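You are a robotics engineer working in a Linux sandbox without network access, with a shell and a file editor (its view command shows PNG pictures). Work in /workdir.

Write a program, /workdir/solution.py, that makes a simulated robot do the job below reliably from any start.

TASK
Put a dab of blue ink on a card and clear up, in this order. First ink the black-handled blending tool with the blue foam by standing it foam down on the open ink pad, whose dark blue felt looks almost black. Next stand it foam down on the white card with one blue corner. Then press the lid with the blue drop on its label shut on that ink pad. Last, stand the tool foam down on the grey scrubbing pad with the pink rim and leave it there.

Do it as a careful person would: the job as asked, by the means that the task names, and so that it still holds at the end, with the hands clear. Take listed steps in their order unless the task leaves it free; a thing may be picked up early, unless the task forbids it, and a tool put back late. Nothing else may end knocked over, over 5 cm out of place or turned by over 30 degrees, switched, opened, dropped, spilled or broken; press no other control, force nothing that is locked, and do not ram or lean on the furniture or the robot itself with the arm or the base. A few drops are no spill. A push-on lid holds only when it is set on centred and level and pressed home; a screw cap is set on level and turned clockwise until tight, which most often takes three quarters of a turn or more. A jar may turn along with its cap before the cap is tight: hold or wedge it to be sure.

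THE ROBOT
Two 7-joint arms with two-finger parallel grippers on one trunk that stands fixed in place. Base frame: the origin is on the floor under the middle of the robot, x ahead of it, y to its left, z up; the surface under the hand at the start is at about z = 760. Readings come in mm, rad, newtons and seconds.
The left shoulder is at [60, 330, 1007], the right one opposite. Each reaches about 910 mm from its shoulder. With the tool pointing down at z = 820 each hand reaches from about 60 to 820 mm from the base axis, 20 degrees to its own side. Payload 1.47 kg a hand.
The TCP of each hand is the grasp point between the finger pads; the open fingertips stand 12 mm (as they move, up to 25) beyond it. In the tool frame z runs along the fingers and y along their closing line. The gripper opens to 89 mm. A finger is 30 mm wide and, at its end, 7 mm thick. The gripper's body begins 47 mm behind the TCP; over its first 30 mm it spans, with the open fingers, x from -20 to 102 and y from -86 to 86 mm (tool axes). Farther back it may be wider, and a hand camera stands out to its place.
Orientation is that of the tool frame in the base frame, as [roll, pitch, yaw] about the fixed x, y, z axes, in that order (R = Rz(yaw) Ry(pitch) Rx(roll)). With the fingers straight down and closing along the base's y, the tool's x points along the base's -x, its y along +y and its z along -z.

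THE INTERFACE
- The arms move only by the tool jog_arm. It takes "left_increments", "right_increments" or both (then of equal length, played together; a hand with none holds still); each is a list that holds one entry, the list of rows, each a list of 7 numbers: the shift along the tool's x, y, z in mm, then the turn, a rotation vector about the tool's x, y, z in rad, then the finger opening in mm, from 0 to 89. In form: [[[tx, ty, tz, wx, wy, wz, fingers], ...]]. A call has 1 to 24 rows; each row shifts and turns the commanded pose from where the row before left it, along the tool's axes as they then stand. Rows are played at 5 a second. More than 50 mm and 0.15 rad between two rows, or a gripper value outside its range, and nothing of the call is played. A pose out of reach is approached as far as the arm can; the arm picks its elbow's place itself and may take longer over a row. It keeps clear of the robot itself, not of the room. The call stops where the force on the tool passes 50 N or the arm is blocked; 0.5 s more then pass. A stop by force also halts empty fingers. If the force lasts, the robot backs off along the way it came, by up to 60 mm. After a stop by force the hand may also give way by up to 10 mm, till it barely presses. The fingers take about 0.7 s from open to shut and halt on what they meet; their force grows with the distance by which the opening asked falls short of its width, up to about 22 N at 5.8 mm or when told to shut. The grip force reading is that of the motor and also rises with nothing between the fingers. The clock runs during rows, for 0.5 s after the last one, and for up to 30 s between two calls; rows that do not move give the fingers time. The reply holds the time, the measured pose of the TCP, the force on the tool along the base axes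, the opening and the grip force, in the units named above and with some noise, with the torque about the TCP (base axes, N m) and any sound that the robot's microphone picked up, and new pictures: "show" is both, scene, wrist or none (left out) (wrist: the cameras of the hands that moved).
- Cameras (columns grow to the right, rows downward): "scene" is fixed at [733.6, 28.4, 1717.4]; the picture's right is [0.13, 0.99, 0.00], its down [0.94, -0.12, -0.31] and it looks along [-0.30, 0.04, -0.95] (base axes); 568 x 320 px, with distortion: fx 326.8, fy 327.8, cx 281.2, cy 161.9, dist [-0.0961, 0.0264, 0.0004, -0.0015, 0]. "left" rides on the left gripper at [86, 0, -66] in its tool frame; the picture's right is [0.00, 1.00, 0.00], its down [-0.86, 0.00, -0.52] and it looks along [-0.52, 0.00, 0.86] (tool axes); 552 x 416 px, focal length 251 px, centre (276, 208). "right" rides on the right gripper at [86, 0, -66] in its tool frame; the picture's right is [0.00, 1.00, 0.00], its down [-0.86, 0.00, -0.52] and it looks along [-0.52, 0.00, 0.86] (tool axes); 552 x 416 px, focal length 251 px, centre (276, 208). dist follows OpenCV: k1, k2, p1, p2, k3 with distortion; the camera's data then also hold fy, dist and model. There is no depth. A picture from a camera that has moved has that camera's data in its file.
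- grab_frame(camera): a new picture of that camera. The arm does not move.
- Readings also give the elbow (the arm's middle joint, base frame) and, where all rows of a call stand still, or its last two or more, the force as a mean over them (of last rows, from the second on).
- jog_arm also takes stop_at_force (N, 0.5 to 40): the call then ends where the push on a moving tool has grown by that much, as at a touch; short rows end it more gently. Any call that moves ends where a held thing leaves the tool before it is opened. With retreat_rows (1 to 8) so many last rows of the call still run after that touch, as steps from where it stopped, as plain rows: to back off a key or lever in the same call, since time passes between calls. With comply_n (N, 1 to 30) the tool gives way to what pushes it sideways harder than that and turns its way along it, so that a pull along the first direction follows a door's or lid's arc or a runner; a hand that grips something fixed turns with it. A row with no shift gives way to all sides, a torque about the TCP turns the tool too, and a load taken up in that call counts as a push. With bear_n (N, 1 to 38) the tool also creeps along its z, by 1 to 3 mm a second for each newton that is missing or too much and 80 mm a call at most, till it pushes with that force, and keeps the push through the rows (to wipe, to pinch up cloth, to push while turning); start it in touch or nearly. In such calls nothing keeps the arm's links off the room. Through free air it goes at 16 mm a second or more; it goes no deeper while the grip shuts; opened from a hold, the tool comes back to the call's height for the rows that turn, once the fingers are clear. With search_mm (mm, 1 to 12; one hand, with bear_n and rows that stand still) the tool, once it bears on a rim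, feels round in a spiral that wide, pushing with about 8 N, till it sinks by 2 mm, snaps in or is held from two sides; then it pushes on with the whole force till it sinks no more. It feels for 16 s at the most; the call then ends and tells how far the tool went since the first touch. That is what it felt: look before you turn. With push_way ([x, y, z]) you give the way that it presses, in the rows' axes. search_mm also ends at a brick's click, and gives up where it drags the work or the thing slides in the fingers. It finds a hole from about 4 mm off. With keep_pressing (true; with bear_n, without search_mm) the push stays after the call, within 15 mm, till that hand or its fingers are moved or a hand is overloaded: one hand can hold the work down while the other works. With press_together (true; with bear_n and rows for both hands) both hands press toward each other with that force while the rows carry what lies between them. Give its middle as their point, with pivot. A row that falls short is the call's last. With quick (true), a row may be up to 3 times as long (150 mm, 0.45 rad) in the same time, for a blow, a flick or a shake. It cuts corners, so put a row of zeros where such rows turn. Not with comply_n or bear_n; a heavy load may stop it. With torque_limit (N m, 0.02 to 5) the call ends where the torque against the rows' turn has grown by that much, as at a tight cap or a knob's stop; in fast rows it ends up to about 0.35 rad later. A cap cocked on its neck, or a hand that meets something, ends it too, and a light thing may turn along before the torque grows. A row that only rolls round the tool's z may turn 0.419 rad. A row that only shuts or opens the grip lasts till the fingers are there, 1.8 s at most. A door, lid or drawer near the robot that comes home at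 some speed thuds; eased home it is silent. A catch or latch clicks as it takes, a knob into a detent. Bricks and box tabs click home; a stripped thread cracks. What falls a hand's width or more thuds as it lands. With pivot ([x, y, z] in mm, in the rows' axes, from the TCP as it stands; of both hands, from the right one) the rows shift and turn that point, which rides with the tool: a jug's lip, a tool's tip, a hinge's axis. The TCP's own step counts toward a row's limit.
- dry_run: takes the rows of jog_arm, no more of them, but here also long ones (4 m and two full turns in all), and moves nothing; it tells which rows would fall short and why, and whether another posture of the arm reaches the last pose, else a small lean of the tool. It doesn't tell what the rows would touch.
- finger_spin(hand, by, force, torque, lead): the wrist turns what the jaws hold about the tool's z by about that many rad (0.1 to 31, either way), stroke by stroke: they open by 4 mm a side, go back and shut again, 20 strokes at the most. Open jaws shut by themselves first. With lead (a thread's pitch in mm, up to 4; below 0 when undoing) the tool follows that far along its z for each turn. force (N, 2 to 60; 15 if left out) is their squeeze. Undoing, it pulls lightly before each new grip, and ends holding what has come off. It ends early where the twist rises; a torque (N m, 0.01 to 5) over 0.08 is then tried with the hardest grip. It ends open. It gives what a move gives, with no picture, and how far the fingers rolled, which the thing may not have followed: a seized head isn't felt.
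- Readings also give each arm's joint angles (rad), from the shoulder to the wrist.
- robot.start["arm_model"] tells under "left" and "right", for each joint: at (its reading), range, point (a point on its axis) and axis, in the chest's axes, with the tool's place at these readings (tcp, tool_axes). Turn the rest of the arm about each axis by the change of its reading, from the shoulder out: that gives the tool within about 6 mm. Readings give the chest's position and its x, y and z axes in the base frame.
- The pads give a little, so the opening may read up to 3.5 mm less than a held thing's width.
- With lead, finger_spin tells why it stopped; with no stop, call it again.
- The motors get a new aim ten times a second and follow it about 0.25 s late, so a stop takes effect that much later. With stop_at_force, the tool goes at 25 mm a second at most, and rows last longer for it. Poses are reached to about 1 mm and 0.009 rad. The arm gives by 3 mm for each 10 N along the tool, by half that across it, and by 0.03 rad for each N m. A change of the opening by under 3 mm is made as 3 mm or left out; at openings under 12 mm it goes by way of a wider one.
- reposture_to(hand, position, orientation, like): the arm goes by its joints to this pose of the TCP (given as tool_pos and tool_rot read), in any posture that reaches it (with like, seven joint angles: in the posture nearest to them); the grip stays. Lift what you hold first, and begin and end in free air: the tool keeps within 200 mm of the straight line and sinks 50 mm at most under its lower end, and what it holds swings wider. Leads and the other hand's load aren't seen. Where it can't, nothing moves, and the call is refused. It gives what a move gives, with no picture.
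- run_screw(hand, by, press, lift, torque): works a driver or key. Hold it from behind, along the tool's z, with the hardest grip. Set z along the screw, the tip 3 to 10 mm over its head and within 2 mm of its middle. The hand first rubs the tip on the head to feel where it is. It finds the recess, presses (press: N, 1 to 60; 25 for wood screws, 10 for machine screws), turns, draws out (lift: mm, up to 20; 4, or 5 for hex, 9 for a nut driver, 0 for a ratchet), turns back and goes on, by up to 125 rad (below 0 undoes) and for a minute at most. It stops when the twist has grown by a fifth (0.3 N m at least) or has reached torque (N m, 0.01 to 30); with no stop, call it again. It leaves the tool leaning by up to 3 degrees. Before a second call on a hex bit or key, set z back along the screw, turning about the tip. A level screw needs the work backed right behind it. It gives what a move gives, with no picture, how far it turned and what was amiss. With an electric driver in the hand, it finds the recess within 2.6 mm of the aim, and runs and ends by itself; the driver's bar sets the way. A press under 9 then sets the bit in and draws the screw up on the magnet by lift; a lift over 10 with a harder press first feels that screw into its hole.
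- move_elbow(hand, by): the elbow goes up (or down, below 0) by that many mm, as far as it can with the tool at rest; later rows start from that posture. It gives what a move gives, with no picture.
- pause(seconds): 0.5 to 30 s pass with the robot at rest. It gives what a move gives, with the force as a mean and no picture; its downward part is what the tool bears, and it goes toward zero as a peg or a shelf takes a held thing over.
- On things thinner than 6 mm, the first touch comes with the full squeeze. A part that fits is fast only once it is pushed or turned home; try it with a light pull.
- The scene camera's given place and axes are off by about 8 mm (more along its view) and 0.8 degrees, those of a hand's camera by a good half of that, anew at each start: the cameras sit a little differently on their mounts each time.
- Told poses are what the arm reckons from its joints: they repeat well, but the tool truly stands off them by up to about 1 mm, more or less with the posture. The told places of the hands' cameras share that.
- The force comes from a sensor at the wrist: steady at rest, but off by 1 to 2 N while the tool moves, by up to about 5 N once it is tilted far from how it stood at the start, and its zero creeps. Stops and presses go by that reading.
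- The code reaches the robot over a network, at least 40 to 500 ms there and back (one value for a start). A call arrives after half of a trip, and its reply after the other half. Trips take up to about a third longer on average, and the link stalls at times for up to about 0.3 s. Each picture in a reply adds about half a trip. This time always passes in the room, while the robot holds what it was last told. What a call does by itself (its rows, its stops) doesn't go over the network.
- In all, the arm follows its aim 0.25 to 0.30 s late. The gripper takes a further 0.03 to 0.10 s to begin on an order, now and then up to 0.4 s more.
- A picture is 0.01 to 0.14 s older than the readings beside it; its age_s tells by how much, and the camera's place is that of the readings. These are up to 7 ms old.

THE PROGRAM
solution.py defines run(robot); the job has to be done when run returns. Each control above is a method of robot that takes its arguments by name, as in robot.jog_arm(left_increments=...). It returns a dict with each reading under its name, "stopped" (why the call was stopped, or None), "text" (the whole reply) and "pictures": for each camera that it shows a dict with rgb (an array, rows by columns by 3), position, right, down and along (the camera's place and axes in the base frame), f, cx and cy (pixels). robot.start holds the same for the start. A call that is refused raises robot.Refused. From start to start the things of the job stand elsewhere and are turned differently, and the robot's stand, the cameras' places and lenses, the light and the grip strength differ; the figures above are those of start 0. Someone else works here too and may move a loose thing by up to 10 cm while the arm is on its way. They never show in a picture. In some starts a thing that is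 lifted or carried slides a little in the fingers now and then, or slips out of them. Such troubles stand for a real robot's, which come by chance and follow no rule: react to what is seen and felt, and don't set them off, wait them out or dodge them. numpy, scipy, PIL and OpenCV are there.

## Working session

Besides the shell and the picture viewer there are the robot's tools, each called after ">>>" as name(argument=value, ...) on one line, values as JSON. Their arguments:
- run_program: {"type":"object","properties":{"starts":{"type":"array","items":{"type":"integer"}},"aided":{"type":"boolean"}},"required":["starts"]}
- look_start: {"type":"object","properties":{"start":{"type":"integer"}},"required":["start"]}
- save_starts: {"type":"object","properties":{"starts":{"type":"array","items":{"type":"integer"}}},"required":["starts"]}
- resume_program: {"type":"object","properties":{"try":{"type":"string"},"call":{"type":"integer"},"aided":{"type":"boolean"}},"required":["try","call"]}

Start 0 reads:
time: 0.0
left_tool_pos: [421.0, 191.9, 1013.7]
left_tool_rot: [-3.141, 0.0, -3.142]
left_force: [0.0, 0.0, 0.0]
left_wrist_torque: [0.0, 0.0, 0.0]
left_opening: 88.7
left_grasp_force: 0.0
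left_joint angles: [0.67, -0.319, -0.269, 2.217, -0.089, 1.234, -2.698]
left_elbow: [33.9, 368.1, 1301.1]
right_tool_pos: [442.2, -137.1, 980.5]
right_tool_rot: [3.142, 0.0, 3.142]
right_force: [0.0, 0.0, 0.0]
right_wrist_torque: [0.0, 0.0, 0.0]
right_opening: 88.7
right_grasp_force: 0.0
right_joint angles: [0.904, -0.159, -0.414, 2.161, -0.072, 1.127, -2.616]
right_elbow: [77.1, -342.1, 1303.8]
chest position: [0.1, -0.1, 1007.0]
chest axes: [[1.0, 0.0, 0.0], [0.0, 1.0, 0.0], [0.0, 0.0, 1.0]]
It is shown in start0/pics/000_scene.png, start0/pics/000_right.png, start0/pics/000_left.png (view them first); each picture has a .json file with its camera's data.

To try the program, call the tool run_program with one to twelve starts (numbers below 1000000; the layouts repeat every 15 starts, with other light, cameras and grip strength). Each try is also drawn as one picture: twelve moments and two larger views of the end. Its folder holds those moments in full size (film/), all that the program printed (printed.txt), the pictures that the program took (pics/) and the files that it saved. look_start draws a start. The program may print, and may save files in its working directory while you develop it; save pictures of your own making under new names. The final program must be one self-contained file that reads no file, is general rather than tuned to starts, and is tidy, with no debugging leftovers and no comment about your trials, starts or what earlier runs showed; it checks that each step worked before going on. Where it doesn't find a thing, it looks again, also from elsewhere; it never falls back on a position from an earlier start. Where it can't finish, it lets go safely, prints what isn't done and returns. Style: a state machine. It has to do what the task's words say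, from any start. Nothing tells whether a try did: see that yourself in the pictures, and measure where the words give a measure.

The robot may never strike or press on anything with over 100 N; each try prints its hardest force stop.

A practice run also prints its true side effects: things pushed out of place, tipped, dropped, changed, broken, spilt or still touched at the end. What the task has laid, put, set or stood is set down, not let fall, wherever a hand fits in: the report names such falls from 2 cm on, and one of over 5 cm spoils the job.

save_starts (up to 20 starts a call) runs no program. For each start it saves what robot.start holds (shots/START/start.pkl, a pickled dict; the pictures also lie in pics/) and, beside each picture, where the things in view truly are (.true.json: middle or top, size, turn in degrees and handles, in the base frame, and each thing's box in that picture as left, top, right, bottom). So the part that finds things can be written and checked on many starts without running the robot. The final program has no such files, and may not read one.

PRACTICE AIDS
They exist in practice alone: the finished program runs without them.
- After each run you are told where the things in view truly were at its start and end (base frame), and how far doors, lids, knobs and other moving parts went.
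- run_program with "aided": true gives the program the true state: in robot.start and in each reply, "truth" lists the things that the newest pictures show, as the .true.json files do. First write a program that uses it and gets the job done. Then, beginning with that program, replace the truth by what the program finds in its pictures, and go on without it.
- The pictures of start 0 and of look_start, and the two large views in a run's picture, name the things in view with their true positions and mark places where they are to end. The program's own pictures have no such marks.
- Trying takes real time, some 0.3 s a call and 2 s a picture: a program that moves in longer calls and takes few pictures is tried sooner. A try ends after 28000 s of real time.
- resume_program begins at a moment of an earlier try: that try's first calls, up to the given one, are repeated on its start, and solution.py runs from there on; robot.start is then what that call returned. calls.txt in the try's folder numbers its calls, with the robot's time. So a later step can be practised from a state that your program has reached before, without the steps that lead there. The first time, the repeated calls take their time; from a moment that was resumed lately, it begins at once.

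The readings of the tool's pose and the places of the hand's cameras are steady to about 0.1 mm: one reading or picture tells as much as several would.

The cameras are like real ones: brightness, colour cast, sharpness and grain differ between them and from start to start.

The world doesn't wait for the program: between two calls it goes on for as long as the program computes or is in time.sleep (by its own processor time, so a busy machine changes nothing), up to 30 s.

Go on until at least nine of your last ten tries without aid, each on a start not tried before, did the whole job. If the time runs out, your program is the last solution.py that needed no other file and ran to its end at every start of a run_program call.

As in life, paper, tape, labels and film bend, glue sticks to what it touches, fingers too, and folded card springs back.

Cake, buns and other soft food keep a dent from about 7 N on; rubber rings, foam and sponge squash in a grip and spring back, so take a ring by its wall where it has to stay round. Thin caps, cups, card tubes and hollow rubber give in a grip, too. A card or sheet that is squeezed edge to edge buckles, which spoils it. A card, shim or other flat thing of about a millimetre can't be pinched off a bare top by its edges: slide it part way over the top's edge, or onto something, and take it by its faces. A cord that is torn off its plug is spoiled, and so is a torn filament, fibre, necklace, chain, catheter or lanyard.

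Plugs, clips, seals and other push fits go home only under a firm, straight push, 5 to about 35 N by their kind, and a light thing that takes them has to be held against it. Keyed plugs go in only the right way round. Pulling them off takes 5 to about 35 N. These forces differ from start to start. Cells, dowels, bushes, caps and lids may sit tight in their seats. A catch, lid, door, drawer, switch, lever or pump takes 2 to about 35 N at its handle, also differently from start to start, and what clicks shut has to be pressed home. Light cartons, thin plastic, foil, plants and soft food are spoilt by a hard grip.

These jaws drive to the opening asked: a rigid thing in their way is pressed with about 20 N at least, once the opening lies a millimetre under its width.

```bash
cd /workdir; ls -laR . | head -50; cat start0/pics/*.json; nproc; python3 -c "import cv2, scipy, numpy; print(cv2.__version__, scipy.__version__, numpy.__version__)"
```

```text
.:
total 16
drwxr-xr-x  4 agent agent 4096 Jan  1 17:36 .
drwxr-xr-x 22 root  root  4096 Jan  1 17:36 ..
drwxr-xr-x  2 agent agent 4096 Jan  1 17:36 pics
drwxr-xr-x  3 agent agent 4096 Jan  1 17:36 start0

./pics:
total 8
drwxr-xr-x 2 agent agent 4096 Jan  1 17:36 .
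drwxr-xr-x 4 agent agent 4096 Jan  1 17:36 ..

./start0:
total 12
drwxr-xr-x 3 agent agent 4096 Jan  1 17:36 .
drwxr-xr-x 4 agent agent 4096 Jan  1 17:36 ..
drwxr-xr-x 2 agent agent 4096 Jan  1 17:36 pics

./start0/pics:
total 988
drwxr-xr-x 2 agent agent   4096 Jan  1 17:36 .
drwxr-xr-x 3 agent agent   4096 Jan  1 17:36 ..
-rw-r--r-- 1 agent agent    195 Jan  1  1970 000_left.json
-rw-r--r-- 1 agent agent 358326 Jan  1  1970 000_left.png
-rw-r--r-- 1 agent agent    193 Jan  1  1970 000_right.json
-rw-r--r-- 1 agent agent 377431 Jan  1  1970 000_right.png
-rw-r--r-- 1 agent agent    272 Jan  1  1970 000_scene.json
-rw-r--r-- 1 agent agent 247166 Jan  1  1970 000_scene.png
{"position": [335.7, 192.2, 1079.5], "right": [0.0011, 1.0, -0.0003], "down": [0.8556, -0.0008, 0.5176], "along": [0.5176, -0.0008, -0.8556], "f": 250.7, "cx": 276.0, "cy": 208.0, "age_s": 0.106}{"position": [356.2, -137.2, 1047.0], "right": [0.0017, 1.0, 0.0001], "down": [0.8554, -0.0015, 0.518], "along": [0.518, -0.0008, -0.8554], "f": 250.7, "cx": 276.0, "cy": 208.0, "age_s": 0.128}{"position": [733.6, 28.4, 1717.4], "right": [0.1284, 0.9917, 0.0], "down": [0.9443, -0.1223, -0.3055], "along": [-0.303, 0.0392, -0.9522], "f": 326.8, "cx": 281.2, "cy": 161.9, "fy": 327.8, "dist": [-0.0961, 0.0264, 0.0004, -0.0015, 0], "model": "radial", "age_s": 0.092}2
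4.12.0 1.16.1 2.3.5
```

View /workdir/start0/pics/000_scene.png

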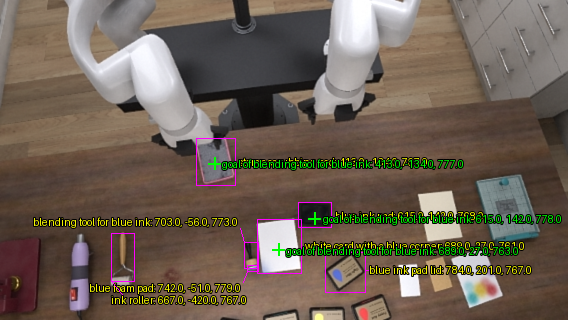

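View /workdir/start0/pics/000_right.png

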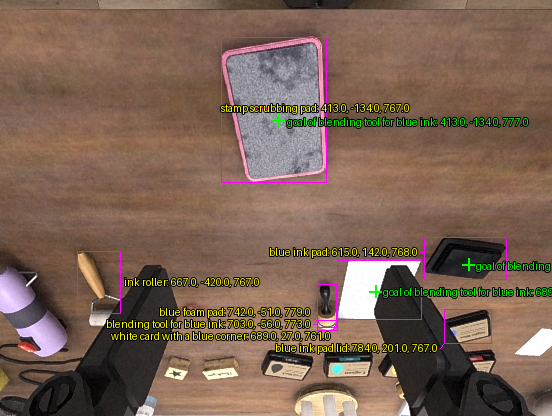

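View /workdir/start0/pics/000_left.png

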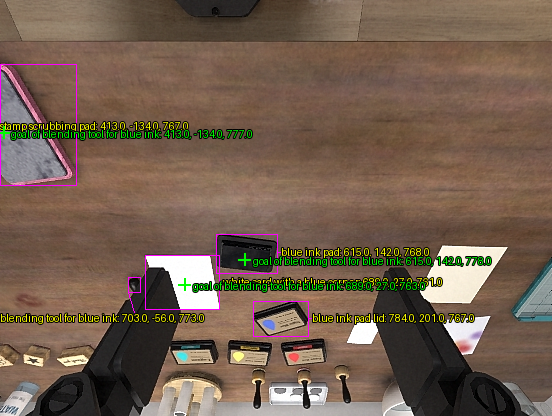

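>>> save_starts(starts=[0,1,2,3,4,5,6,7,8,9,10,11,12,13,14])

```text
shots/0: start.pkl, pics/000_scene.true.json, pics/000_right.true.json, pics/000_left.true.json
shots/1: start.pkl, pics/000_scene.true.json, pics/000_right.true.json, pics/000_left.true.json
shots/2: start.pkl, pics/000_scene.true.json, pics/000_right.true.json, pics/000_left.true.json
shots/3: start.pkl, pics/000_scene.true.json, pics/000_right.true.json, pics/000_left.true.json
shots/4: start.pkl, pics/000_scene.true.json, pics/000_right.true.json, pics/000_left.true.json
shots/5: start.pkl, pics/000_scene.true.json, pics/000_right.true.json, pics/000_left.true.json
shots/6: start.pkl, pics/000_scene.true.json, pics/000_right.true.json, pics/000_left.true.json
shots/7: start.pkl, pics/000_scene.true.json, pics/000_right.true.json, pics/000_left.true.json
shots/8: start.pkl, pics/000_scene.true.json, pics/000_right.true.json, pics/000_left.true.json
shots/9: start.pkl, pics/000_scene.true.json, pics/000_right.true.json, pics/000_left.true.json
shots/10: start.pkl, pics/000_scene.true.json, pics/000_right.true.json, pics/000_left.true.json
shots/11: start.pkl, pics/000_scene.true.json, pics/000_right.true.json, pics/000_left.true.json
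shots/12: start.pkl, pics/000_scene.true.json, pics/000_right.true.json, pics/000_left.true.json
shots/13: start.pkl, pics/000_scene.true.json, pics/000_right.true.json, pics/000_left.true.json
shots/14: start.pkl, pics/000_scene.true.json, pics/000_right.true.json, pics/000_left.true.json
```

```bash
cd /workdir; ls -R shots/0; cat shots/0/pics/000_scene.true.json; echo; python3 -c "
import pickle
d=pickle.load(open('shots/0/start.pkl','rb'))
for k,v in d.items():
    if k=='pictures':
        for c,p in v.items(): print(c,{a:(b if a!='rgb' else b.shape) for a,b in p.items()})
    else: print(k,v)
"
```

```text
shots/0:
pics
start.pkl

shots/0/pics:
000_left.json
000_left.png
000_left.true.json
000_right.json
000_right.png
000_right.true.json
000_scene.json
000_scene.png
000_scene.true.json
{"time_s": 0.0, "things": [{"name": "blending tool for blue ink", "centre": [703.0, -56.0, 773.0], "size": [31.0, 31.0, 72.0], "yaw": -84.0, "tilt": 99, "foot_top_z": [750.0, 795.0], "box": [244, 242, 258, 268]}, {"name": "blue ink pad", "centre": [615.0, 142.0, 768.0], "size": [96.0, 69.0, 16.0], "yaw": 81.0, "tilt": 0, "foot_top_z": [760.0, 775.0], "box": [298, 202, 331, 227]}, {"name": "white card with a blue corner", "centre": [689.0, 27.0, 761.0], "corners": [[759.0, -28.0, 760.0], [759.0, 80.0, 760.0], [620.0, 81.0, 760.0], [619.0, -27.0, 760.0]], "top_z": 761.0, "own_corners": [[620.0, 81.0, 760.0], [619.0, -27.0, 760.0], [759.0, -28.0, 760.0], [759.0, 80.0, 760.0]], "lies_open": 1.0, "box": [257, 219, 301, 273]}, {"name": "stamp scrubbing pad", "centre": [413.0, -134.0, 767.0], "size": [135.0, 95.0, 14.0], "yaw": 8.0, "tilt": 0, "foot_top_z": [760.0, 774.0], "box": [196, 138, 235, 185]}, {"name": "blue foam pad", "centre": [742.0, -51.0, 779.0], "size": [32.0, 32.0, 6.0], "yaw":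 -84.0, "tilt": 81, "foot_top_z": [760.0, 797.0], "box": [247, 265, 258, 271]}, {"name": "ink roller", "centre": [667.0, -420.0, 767.0], "size": [62.0, 137.0, 18.0], "yaw": -90.0, "tilt": 2, "foot_top_z": [755.0, 778.0], "box": [111, 233, 134, 281]}, {"name": "blue ink pad lid", "centre": [784.0, 201.0, 767.0], "size": [96.0, 69.0, 14.0], "yaw": -64.0, "tilt": 0, "foot_top_z": [760.0, 774.0], "box": [325, 252, 365, 292]}]}
stopped None
text time: 0.0
left_tool_pos: [421.0, 191.9, 1013.7]
left_tool_rot: [-3.141, 0.0, -3.142]
left_force: [0.0, 0.0, 0.0]
left_wrist_torque: [0.0, 0.0, 0.0]
left_opening: 88.7
left_grasp_force: 0.0
left_joint angles: [0.67, -0.319, -0.269, 2.217, -0.089, 1.234, -2.698]
left_elbow: [33.9, 368.1, 1301.1]
right_tool_pos: [442.2, -137.1, 980.5]
right_tool_rot: [3.142, 0.0, 3.142]
right_force: [0.0, 0.0, 0.0]
right_wrist_torque: [0.0, 0.0, 0.0]
right_opening: 88.7
right_grasp_force: 0.0
right_joint angles: [0.904, -0.159, -0.414, 2.161, -0.072, 1.127, -2.616]
right_elbow: [77.1, -342.1, 1303.8]
chest position: [0.1, -0.1, 1007.0]
chest axes: [[1.0, 0.0, 0.0], [0.0, 1.0, 0.0], [0.0, 0.0, 1.0]]
time 0.0
left_tool_pos [421.0, 191.9, 1013.7]
left_tool_rot [-3.141, 0.0, -3.142]
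left_force [0.0, 0.0, 0.0]
left_wrist_torque [0.0, 0.0, 0.0]
left_opening 88.7
left_grasp_force 0.0
left_joint angles [0.67, -0.319, -0.269, 2.217, -0.089, 1.234, -2.698]
left_elbow [33.9, 368.1, 1301.1]
right_tool_pos [442.2, -137.1, 980.5]
right_tool_rot [3.142, 0.0, 3.142]
right_force [0.0, 0.0, 0.0]
right_wrist_torque [0.0, 0.0, 0.0]
right_opening 88.7
right_grasp_force 0.0
right_joint angles [0.904, -0.159, -0.414, 2.161, -0.072, 1.127, -2.616]
right_elbow [77.1, -342.1, 1303.8]
chest position [0.1, -0.1, 1007.0]
chest axes [[1.0, 0.0, 0.0], [0.0, 1.0, 0.0], [0.0, 0.0, 1.0]]
scene {'position': array([ 733.6,   28.4, 1717.4]), 'right': array([0.1284, 0.9917, 0.    ]), 'down': array([ 0.9443, -0.1223, -0.3055]), 'along': array([-0.303 ,  0.0392, -0.9522]), 'f': 326.8, 'cx': 281.2, 'cy': 161.9, 'fy': 327.8, 'dist': array([-0.0961,  0.0264,  0.0004, -0.0015,  0.    ]), 'model': 'radial', 'age_s': 0.092, 'rgb': (320, 568, 3)}
right {'position': array([ 356.2, -137.2, 1047. ]), 'right': array([1.7e-03, 1.0e+00, 1.0e-04]), 'down': array([ 0.8554, -0.0015,  0.518 ]), 'along': array([ 5.180e-01, -8.000e-04, -8.554e-01]), 'f': 250.7, 'cx': 276.0, 'cy': 208.0, 'age_s': 0.128, 'rgb': (416, 552, 3)}
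left {'position': array([ 335.7,  192.2, 1079.5]), 'right': array([ 1.1e-03,  1.0e+00, -3.0e-04]), 'down': array([ 8.556e-01, -8.000e-04,  5.176e-01]), 'along': array([ 5.176e-01, -8.000e-04, -8.556e-01]), 'f': 250.7, 'cx': 276.0, 'cy': 208.0, 'age_s': 0.106, 'rgb': (416, 552, 3)}
arm_model {'left': {'at': [0.67003, -0.31852, -0.26913, 2.21727, -0.08831, 1.23308, -2.69828], 'range': [[-3.05433, 3.05433], [-2.02458, 2.05949], [-3.05433, 3.05433], [-0.05236, 3.15905], [-3.05433, 3.05433], [-1.65806, 3.10669], [-3.05433, 3.05433]], 'point': [[60.0, 330.0, 0.0], [60.0, 330.0, 0.0], [-11.9, 387.0, 278.3], [34.4, 368.1, 294.1], [352.4, 224.7, 253.5], [352.4, 224.7, 253.5], [421.1, 192.1, 156.6]], 'axis': [[0.0, 0.0, -1.0], [0.621, 0.7838, 0.0], [0.2455, -0.1945, -0.9497], [0.4007, 0.9124, -0.0833], [-0.8525, 0.4046, 0.3311], [0.4287, 0.9034, -0.0001], [-0.0002, 0.0002, 1.0]], 'slides': [False, False, False, False, False, False, False], 'tcp': [421.1, 192.1, 6.8], 'tool_axes': [[-1.0, -0.0002, -0.0002], [-0.0002, 1.0, -0.0002], [0.0002, -0.0002, -1.0]]}, 'right': {'at': [0.90408, -0.15952, -0.41364, 2.16054, -0.07103, 1.12783, -2.61555], 'range': [[-3.05433, 3.05433], [-2.02458, 2.05949], [-3.05433, 3.05433], [-0.05236, 3.15905], [-3.05433, 3.05433], [-1.65806, 3.10669], [-3.05433, 3.05433]], 'point': [[60.0, -330.0, 0.0], [60.0, -330.0, 0.0], [31.2, -366.6, 289.3], [77.1, -342.3, 296.9], [376.3, -175.3, 220.1], [376.3, -175.3, 220.1], [442.1, -137.1, 123.2]], 'axis': [[0.0, 0.0, 1.0], [-0.7858, 0.6185, 0.0], [-0.0983, -0.1249, 0.9873], [-0.4741, 0.8782, 0.0639], [0.7819, 0.4532, -0.4281], [-0.5016, 0.8651, -0.0003], [0.0007, 0.0001, -1.0]], 'slides': [False, False, False, False, False, False, False], 'tcp': [442.2, -137.1, -26.6], 'tool_axes': [[-1.0, 0.0006, -0.0007], [0.0006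, 1.0, 0.0001], [0.0007, 0.0001, -1.0]]}}
```

```bash
cd /workdir; mkdir -p dev; cat > dev/mont.py <<'E'
import cv2,numpy as np,sys,json
ims=[]
for s in range(15):
    im=cv2.imread(f'shots/{s}/pics/000_scene.png'); cv2.putText(im,str(s),(5,20),0,0.7,(0,255,255),2); ims.append(im)
ims.append(np.zeros_like(ims[0]))
for k in range(2):
    a=ims[k*8:k*8+8]
    cv2.imwrite(f'dev/m{k}.png',np.vstack([np.hstack(a[i:i+2]) for i in range(0,8,2)]))
for s in range(15):
    T={}
    for c in ('scene','left','right'):
        for t in json.load(open(f'shots/{s}/pics/000_{c}.true.json'))['things']:
            T.setdefault(t['name'],t)
    print('---',s, json.load(open(f'shots/{s}/pics/000_scene.json'))['position'])
    for n,t in sorted(T.items()):
        print('  ',n,t['centre'],t.get('size'),t.get('yaw'),t.get('tilt'),t.get('foot_top_z'), t.get('own_corners',''))
E
python3 dev/mont.py
```

```text
--- 0 [733.6, 28.4, 1717.4]
   blending tool for blue ink [703.0, -56.0, 773.0] [31.0, 31.0, 72.0] -84.0 99 [750.0, 795.0] 
   blue foam pad [742.0, -51.0, 779.0] [32.0, 32.0, 6.0] -84.0 81 [760.0, 797.0] 
   blue ink pad [615.0, 142.0, 768.0] [96.0, 69.0, 16.0] 81.0 0 [760.0, 775.0] 
   blue ink pad lid [784.0, 201.0, 767.0] [96.0, 69.0, 14.0] -64.0 0 [760.0, 774.0] 
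   ink roller [667.0, -420.0, 767.0] [62.0, 137.0, 18.0] -90.0 2 [755.0, 778.0] 
   stamp scrubbing pad [413.0, -134.0, 767.0] [135.0, 95.0, 14.0] 8.0 0 [760.0, 774.0] 
   white card with a blue corner [689.0, 27.0, 761.0] None None None None [[620.0, 81.0, 760.0], [619.0, -27.0, 760.0], [759.0, -28.0, 760.0], [759.0, 80.0, 760.0]]
--- 1 [676.7, -246.3, 1672.1]
   blending tool for blue ink [653.0, -56.0, 773.0] [31.0, 31.0, 72.0] -84.0 99 [750.0, 795.0] 
   blue foam pad [692.0, -51.0, 779.0] [32.0, 32.0, 6.0] -84.0 81 [760.0, 797.0] 
   blue ink pad [645.0, 158.0, 768.0] [96.0, 69.0, 16.0] -59.0 0 [760.0, 775.0] 
   blue ink pad lid [734.0, 201.0, 767.0] [96.0, 69.0, 14.0] -64.0 0 [760.0, 774.0] 
   ink roller [617.0, -420.0, 767.0] [62.0, 137.0, 18.0] -90.0 2 [755.0, 778.0] 
   rubber roller [685.0, -420.0, 776.0] None None None None 
   stamp scrubbing pad [630.0, -244.0, 767.0] [135.0, 95.0, 14.0] 73.0 0 [760.0, 774.0] 
   white card with a blue corner [639.0, 27.0, 761.0] None None None None [[570.0, 81.0, 760.0], [569.0, -27.0, 760.0], [709.0, -28.0, 760.0], [709.0, 80.0, 760.0]]
--- 2 [705.9, 209.0, 1669.7]
   blending tool for blue ink [703.0, -106.0, 773.0] [31.0, 31.0, 72.0] -84.0 99 [750.0, 795.0] 
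   blue foam pad [742.0, -101.0, 779.0] [32.0, 32.0, 6.0] -84.0 81 [760.0, 797.0] 
   blue ink pad [587.0, 107.0, 768.0] [96.0, 69.0, 16.0] 49.0 0 [760.0, 775.0] 
   blue ink pad lid [784.0, 151.0, 767.0] [96.0, 69.0, 14.0] -64.0 0 [760.0, 774.0] 
   cream card [670.0, 465.0, 761.0] None None None None [[602.0, 521.0, 760.0], [598.0, 413.0, 760.0], [738.0, 408.0, 760.0], [742.0, 516.0, 760.0]]
   stamp scrubbing pad [447.0, -162.0, 767.0] [135.0, 95.0, 14.0] 32.0 0 [760.0, 774.0] 
   white card with a blue corner [689.0, -24.0, 761.0] None None None None [[620.0, 31.0, 760.0], [619.0, -77.0, 760.0], [759.0, -78.0, 760.0], [759.0, 30.0, 760.0]]
--- 3 [524.6, -263.5, 1730.7]
   blending tool for blue ink [703.0, -106.0, 773.0] [31.0, 31.0, 72.0] -84.0 99 [750.0, 795.0] 
   blue foam pad [742.0, -101.0, 779.0] [32.0, 32.0, 6.0] -84.0 81 [760.0, 797.0] 
   blue ink pad [645.0, 119.0, 768.0] [96.0, 69.0, 16.0] -163.0 0 [760.0, 775.0] 
   blue ink pad lid [784.0, 151.0, 767.0] [96.0, 69.0, 14.0] -64.0 0 [760.0, 774.0] 
   cream card [670.0, 465.0, 761.0] None None None None [[602.0, 521.0, 760.0], [598.0, 413.0, 760.0], [738.0, 408.0, 760.0], [742.0, 516.0, 760.0]]
   ink roller [667.0, -470.0, 767.0] [62.0, 137.0, 18.0] -90.0 2 [755.0, 778.0] 
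   rubber roller [734.0, -470.0, 776.0] None None None None 
   stamp scrubbing pad [570.0, -329.0, 767.0] [135.0, 95.0, 14.0] 46.0 0 [760.0, 774.0] 
   white card with a blue corner [689.0, -24.0, 761.0] None None None None [[620.0, 31.0, 760.0], [619.0, -77.0, 760.0], [759.0, -78.0, 760.0], [759.0, 30.0, 760.0]]
--- 4 [712.1, -313.1, 1647.1]
   blending tool for blue ink [753.0, -156.0, 773.0] [31.0, 31.0, 72.0] -84.0 99 [750.0, 795.0] 
   blue foam pad [791.0, -151.0, 779.0] [32.0, 32.0, 6.0] -84.0 81 [760.0, 797.0] 
   blue ink pad [690.0, 43.0, 768.0] [96.0, 69.0, 16.0] -124.0 0 [760.0, 775.0] 
   stamp scrubbing pad [655.0, -255.0, 767.0] [135.0, 95.0, 14.0] -171.0 0 [760.0, 774.0] 
   white card with a blue corner [739.0, -74.0, 761.0] None None None None [[670.0, -19.0, 760.0], [669.0, -127.0, 760.0], [809.0, -128.0, 760.0], [809.0, -20.0, 760.0]]
--- 5 [530.9, 58.8, 1731.3]
   blending tool for blue ink [703.0, -106.0, 773.0] [31.0, 31.0, 72.0] -84.0 99 [750.0, 795.0] 
   blue foam pad [742.0, -101.0, 779.0] [32.0, 32.0, 6.0] -84.0 81 [760.0, 797.0] 
   blue ink pad [588.0, 119.0, 768.0] [96.0, 69.0, 16.0] -48.0 0 [760.0, 775.0] 
   ink roller [667.0, -470.0, 767.0] [62.0, 137.0, 18.0] -90.0 2 [755.0, 778.0] 
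   stamp scrubbing pad [477.0, -239.0, 767.0] [135.0, 95.0, 14.0] 93.0 0 [760.0, 774.0] 
   white card with a blue corner [689.0, -24.0, 761.0] None None None None [[620.0, 31.0, 760.0], [619.0, -77.0, 760.0], [759.0, -78.0, 760.0], [759.0, 30.0, 760.0]]
--- 6 [317.4, -232.9, 1721.0]
   black ink pad [904.0, -165.0, 768.0] [96.0, 69.0, 16.0] -106.0 0 [760.0, 775.0] 
   black ink pad lid [904.0, -165.0, 772.0] [96.0, 69.0, 14.0] -106.0 0 [765.0, 779.0] 
   blending tool for blue ink [703.0, -106.0, 773.0] [31.0, 31.0, 72.0] -84.0 99 [750.0, 795.0] 
   blue foam pad [742.0, -101.0, 779.0] [32.0, 32.0, 6.0] -84.0 81 [760.0, 797.0] 
   blue ink pad [609.0, 91.0, 768.0] [96.0, 69.0, 16.0] 123.0 0 [760.0, 775.0] 
   blue ink pad lid [784.0, 151.0, 767.0] [96.0, 69.0, 14.0] -64.0 0 [760.0, 774.0] 
   craft heat tool [696.0, -585.0, 785.0] [60.0, 204.0, 53.0] -90.0 1 [758.0, 812.0] 
   cream card [670.0, 465.0, 761.0] None None None None [[602.0, 521.0, 760.0], [598.0, 413.0, 760.0], [738.0, 408.0, 760.0], [742.0, 516.0, 760.0]]
   flower stamp [905.0, -470.0, 772.0] [46.0, 46.0, 24.0] -80.0 0 [760.0, 784.0] 
   heat tool switch [755.0, -586.0, 815.0] None None None None 
   ink roller [667.0, -470.0, 767.0] [62.0, 137.0, 18.0] -90.0 2 [755.0, 778.0] 
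   rubber roller [734.0, -470.0, 776.0] None None None None 
   rubber stamp [905.0, -300.0, 772.0] [66.0, 32.0, 24.0] -76.0 0 [760.0, 784.0] 
   stamp scrubbing pad [486.0, -268.0, 767.0] [135.0, 95.0, 14.0] -133.0 0 [760.0, 774.0] 
   star stamp [905.0, -390.0, 772.0] [38.0, 38.0, 24.0] -117.0 0 [760.0, 784.0] 
   white card with a blue corner [689.0, -24.0, 761.0] None None None None [[620.0, 31.0, 760.0], [619.0, -77.0, 760.0], [759.0, -78.0, 760.0], [759.0, 30.0, 760.0]]
--- 7 [745.0, 72.0, 1665.3]
   blending tool for blue ink [753.0, -156.0, 773.0] [31.0, 31.0, 72.0] -84.0 99 [750.0, 795.0] 
   blue foam pad [791.0, -151.0, 779.0] [32.0, 32.0, 6.0] -84.0 81 [760.0, 797.0] 
   blue ink pad [665.0, 48.0, 768.0] [96.0, 69.0, 16.0] -7.0 0 [760.0, 775.0] 
   blue ink pad lid [834.0, 101.0, 767.0] [96.0, 69.0, 14.0] -64.0 0 [760.0, 774.0] 
   cream card [720.0, 415.0, 761.0] None None None None [[652.0, 471.0, 760.0], [648.0, 363.0, 760.0], [788.0, 358.0, 760.0], [792.0, 466.0, 760.0]]
   ink roller [717.0, -520.0, 767.0] [62.0, 137.0, 18.0] -90.0 2 [755.0, 778.0] 
   stamp scrubbing pad [577.0, -208.0, 767.0] [135.0, 95.0, 14.0] -161.0 0 [760.0, 774.0] 
   white card with a blue corner [739.0, -74.0, 761.0] None None None None [[670.0, -19.0, 760.0], [669.0, -127.0, 760.0], [809.0, -128.0, 760.0], [809.0, -20.0, 760.0]]
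--- 8 [844.4, 15.9, 1689.9]
   blending tool for blue ink [753.0, -106.0, 773.0] [31.0, 31.0, 72.0] -84.0 99 [750.0, 795.0] 
   blue foam pad [792.0, -101.0, 779.0] [32.0, 32.0, 6.0] -84.0 81 [760.0, 797.0] 
   blue ink pad [698.0, 98.0, 768.0] [96.0, 69.0, 16.0] 51.0 0 [760.0, 775.0] 
   ink roller [717.0, -470.0, 767.0] [62.0, 137.0, 18.0] -90.0 2 [755.0, 778.0] 
   rubber roller [784.0, -470.0, 776.0] None None None None 
   stamp scrubbing pad [517.0, -241.0, 767.0] [135.0, 95.0, 14.0] 21.0 0 [760.0, 774.0] 
   white card with a blue corner [739.0, -24.0, 761.0] None None None None [[670.0, 31.0, 760.0], [669.0, -77.0, 760.0], [809.0, -78.0, 760.0], [809.0, 30.0, 760.0]]
--- 9 [528.5, -351.7, 1723.2]
   blending tool for blue ink [653.0, -156.0, 773.0] [31.0, 31.0, 72.0] -84.0 99 [750.0, 795.0] 
   blue foam pad [691.0, -151.0, 779.0] [32.0, 32.0, 6.0] -84.0 81 [760.0, 797.0] 
   blue ink pad [578.0, 59.0, 768.0] [96.0, 69.0, 16.0] -98.0 0 [760.0, 775.0] 
   blue ink pad lid [734.0, 101.0, 767.0] [96.0, 69.0, 14.0] -64.0 0 [760.0, 774.0] 
   cream card [620.0, 415.0, 761.0] None None None None [[552.0, 471.0, 760.0], [548.0, 363.0, 760.0], [688.0, 358.0, 760.0], [692.0, 466.0, 760.0]]
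   stamp scrubbing pad [424.0, -340.0, 767.0] [135.0, 95.0, 14.0] 88.0 0 [760.0, 774.0] 
   white card with a blue corner [639.0, -74.0, 761.0] None None None None [[570.0, -19.0, 760.0], [569.0, -127.0, 760.0], [709.0, -128.0, 760.0], [709.0, -20.0, 760.0]]
--- 10 [470.7, 199.5, 1631.9]
   blending tool for blue ink [753.0, -156.0, 773.0] [31.0, 31.0, 72.0] -84.0 99 [750.0, 795.0] 
   blue ink pad [745.0, 58.0, 768.0] [96.0, 69.0, 16.0] -59.0 0 [760.0, 775.0] 
   stamp scrubbing pad [596.0, -200.0, 767.0] [135.0, 95.0, 14.0] 160.0 0 [760.0, 774.0] 
   white card with a blue corner [739.0, -74.0, 761.0] None None None None [[670.0, -19.0, 760.0], [669.0, -127.0, 760.0], [809.0, -128.0, 760.0], [809.0, -20.0, 760.0]]
--- 11 [341.3, -223.0, 1666.0]
   black ink pad [904.0, -165.0, 768.0] [96.0, 69.0, 16.0] -106.0 0 [760.0, 775.0] 
   black ink pad lid [904.0, -165.0, 772.0] [96.0, 69.0, 14.0] -106.0 0 [765.0, 779.0] 
   blending tool for blue ink [703.0, -106.0, 773.0] [31.0, 31.0, 72.0] -84.0 99 [750.0, 795.0] 
   blue ink pad [634.0, 89.0, 768.0] [96.0, 69.0, 16.0] 81.0 0 [760.0, 775.0] 
   craft heat tool [696.0, -585.0, 785.0] [60.0, 204.0, 53.0] -90.0 1 [758.0, 812.0] 
   flower stamp [905.0, -470.0, 772.0] [46.0, 46.0, 24.0] -80.0 0 [760.0, 784.0] 
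   heat tool switch [755.0, -586.0, 815.0] None None None None 
   ink roller [667.0, -470.0, 767.0] [62.0, 137.0, 18.0] -90.0 2 [755.0, 778.0] 
   rubber roller [734.0, -470.0, 776.0] None None None None 
   rubber stamp [905.0, -300.0, 772.0] [66.0, 32.0, 24.0] -76.0 0 [760.0, 784.0] 
   stamp scrubbing pad [532.0, -141.0, 767.0] [135.0, 95.0, 14.0] 14.0 0 [760.0, 774.0] 
   star stamp [905.0, -390.0, 772.0] [38.0, 38.0, 24.0] -117.0 0 [760.0, 784.0] 
   white card with a blue corner [689.0, -24.0, 761.0] None None None None [[620.0, 31.0, 760.0], [619.0, -77.0, 760.0], [759.0, -78.0, 760.0], [759.0, 30.0, 760.0]]
--- 12 [519.9, 76.9, 1704.0]
   black ink pad [854.0, -165.0, 768.0] [96.0, 69.0, 16.0] -106.0 0 [760.0, 775.0] 
   black ink pad lid [854.0, -165.0, 772.0] [96.0, 69.0, 14.0] -106.0 0 [765.0, 779.0] 
   blending tool for blue ink [653.0, -106.0, 773.0] [31.0, 31.0, 72.0] -84.0 99 [750.0, 795.0] 
   blue foam pad [692.0, -101.0, 779.0] [32.0, 32.0, 6.0] -84.0 81 [760.0, 797.0] 
   blue ink pad [614.0, 126.0, 768.0] [96.0, 69.0, 16.0] 163.0 0 [760.0, 775.0] 
   blue ink pad lid [734.0, 151.0, 767.0] [96.0, 69.0, 14.0] -64.0 0 [760.0, 774.0] 
   craft heat tool [646.0, -585.0, 785.0] [60.0, 204.0, 53.0] -90.0 1 [758.0, 812.0] 
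   cream card [620.0, 465.0, 761.0] None None None None [[552.0, 521.0, 760.0], [548.0, 413.0, 760.0], [688.0, 408.0, 760.0], [692.0, 516.0, 760.0]]
   flower stamp [855.0, -470.0, 772.0] [46.0, 46.0, 24.0] -80.0 0 [760.0, 784.0] 
   heat tool switch [705.0, -586.0, 815.0] None None None None 
   ink roller [617.0, -470.0, 767.0] [62.0, 137.0, 18.0] -90.0 2 [755.0, 778.0] 
   rubber roller [684.0, -470.0, 776.0] None None None None 
   rubber stamp [855.0, -300.0, 772.0] [66.0, 32.0, 24.0] -76.0 0 [760.0, 784.0] 
   stamp scrubbing pad [570.0, -350.0, 767.0] [135.0, 95.0, 14.0] 171.0 0 [760.0, 774.0] 
   star stamp [855.0, -390.0, 772.0] [38.0, 38.0, 24.0] -117.0 0 [760.0, 784.0] 
   white card with a blue corner [639.0, -24.0, 761.0] None None None None [[570.0, 31.0, 760.0], [569.0, -77.0, 760.0], [709.0, -78.0, 760.0], [709.0, 30.0, 760.0]]
--- 13 [829.9, -215.3, 1832.7]
   blending tool for blue ink [753.0, -56.0, 773.0] [31.0, 31.0, 72.0] -84.0 99 [750.0, 795.0] 
   blue ink pad [647.0, 176.0, 768.0] [96.0, 69.0, 16.0] 114.0 0 [760.0, 775.0] 
   blue ink pad lid [834.0, 201.0, 767.0] [96.0, 69.0, 14.0] -64.0 0 [760.0, 774.0] 
   craft heat tool [746.0, -535.0, 785.0] [60.0, 204.0, 53.0] -90.0 1 [758.0, 812.0] 
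   cream card [720.0, 515.0, 761.0] None None None None [[652.0, 571.0, 760.0], [648.0, 463.0, 760.0], [788.0, 458.0, 760.0], [792.0, 566.0, 760.0]]
   embosser die [760.0, -740.0, 783.0] None None None None 
   embosser lever [717.0, -740.0, 875.0] None None None None 
   seal embosser [737.0, -740.0, 803.0] [128.0, 205.0, 86.0] -90.0 0 [760.0, 846.0] 
   stamp scrubbing pad [612.0, -139.0, 767.0] [135.0, 95.0, 14.0] 110.0 0 [760.0, 774.0] 
   white card with a blue corner [739.0, 26.0, 761.0] None None None None [[670.0, 81.0, 760.0], [669.0, -27.0, 760.0], [809.0, -28.0, 760.0], [809.0, 80.0, 760.0]]
--- 14 [566.4, 2.5, 1718.3]
   blending tool for blue ink [703.0, -106.0, 773.0] [31.0, 31.0, 72.0] -84.0 99 [750.0, 795.0] 
   blue foam pad [742.0, -101.0, 779.0] [32.0, 32.0, 6.0] -84.0 81 [760.0, 797.0] 
   blue ink pad [662.0, 122.0, 768.0] [96.0, 69.0, 16.0] 53.0 0 [760.0, 775.0] 
   blue ink pad lid [784.0, 151.0, 767.0] [96.0, 69.0, 14.0] -64.0 0 [760.0, 774.0] 
   cream card [670.0, 465.0, 761.0] None None None None [[602.0, 521.0, 760.0], [598.0, 413.0, 760.0], [738.0, 408.0, 760.0], [742.0, 516.0, 760.0]]
   ink roller [667.0, -470.0, 767.0] [62.0, 137.0, 18.0] -90.0 2 [755.0, 778.0] 
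   kraft gift tag blank [832.0, 420.0, 761.0] None None None None [[787.0, 443.0, 760.0], [792.0, 389.0, 760.0], [877.0, 397.0, 760.0], [872.0, 450.0, 760.0]]
   red ink pad [900.0, 205.0, 768.0] [96.0, 69.0, 16.0] -79.0 0 [760.0, 775.0] 
   red ink pad lid [900.0, 205.0, 772.0] [96.0, 69.0, 14.0] -79.0 0 [765.0, 779.0] 
   rubber roller [734.0, -470.0, 776.0] None None None None 
   stamp scrubbing pad [525.0, -260.0, 767.0] [135.0, 95.0, 14.0] 169.0 0 [760.0, 774.0] 
   white card with a blue corner [689.0, -24.0, 761.0] None None None None [[620.0, 31.0, 760.0], [619.0, -77.0, 760.0], [759.0, -78.0, 760.0], [759.0, 30.0, 760.0]]
   white gift tag blank [835.0, 330.0, 761.0] None None None None [[796.0, 361.0, 760.0], [790.0, 307.0, 760.0], [875.0, 299.0, 760.0], [880.0, 352.0, 760.0]]
   yellow ink pad [904.0, 82.0, 768.0] [96.0, 69.0, 16.0] -97.0 0 [760.0, 775.0] 
   yellow ink pad lid [904.0, 82.0, 772.0] [96.0, 69.0, 14.0] -97.0 0 [765.0, 779.0] 
```

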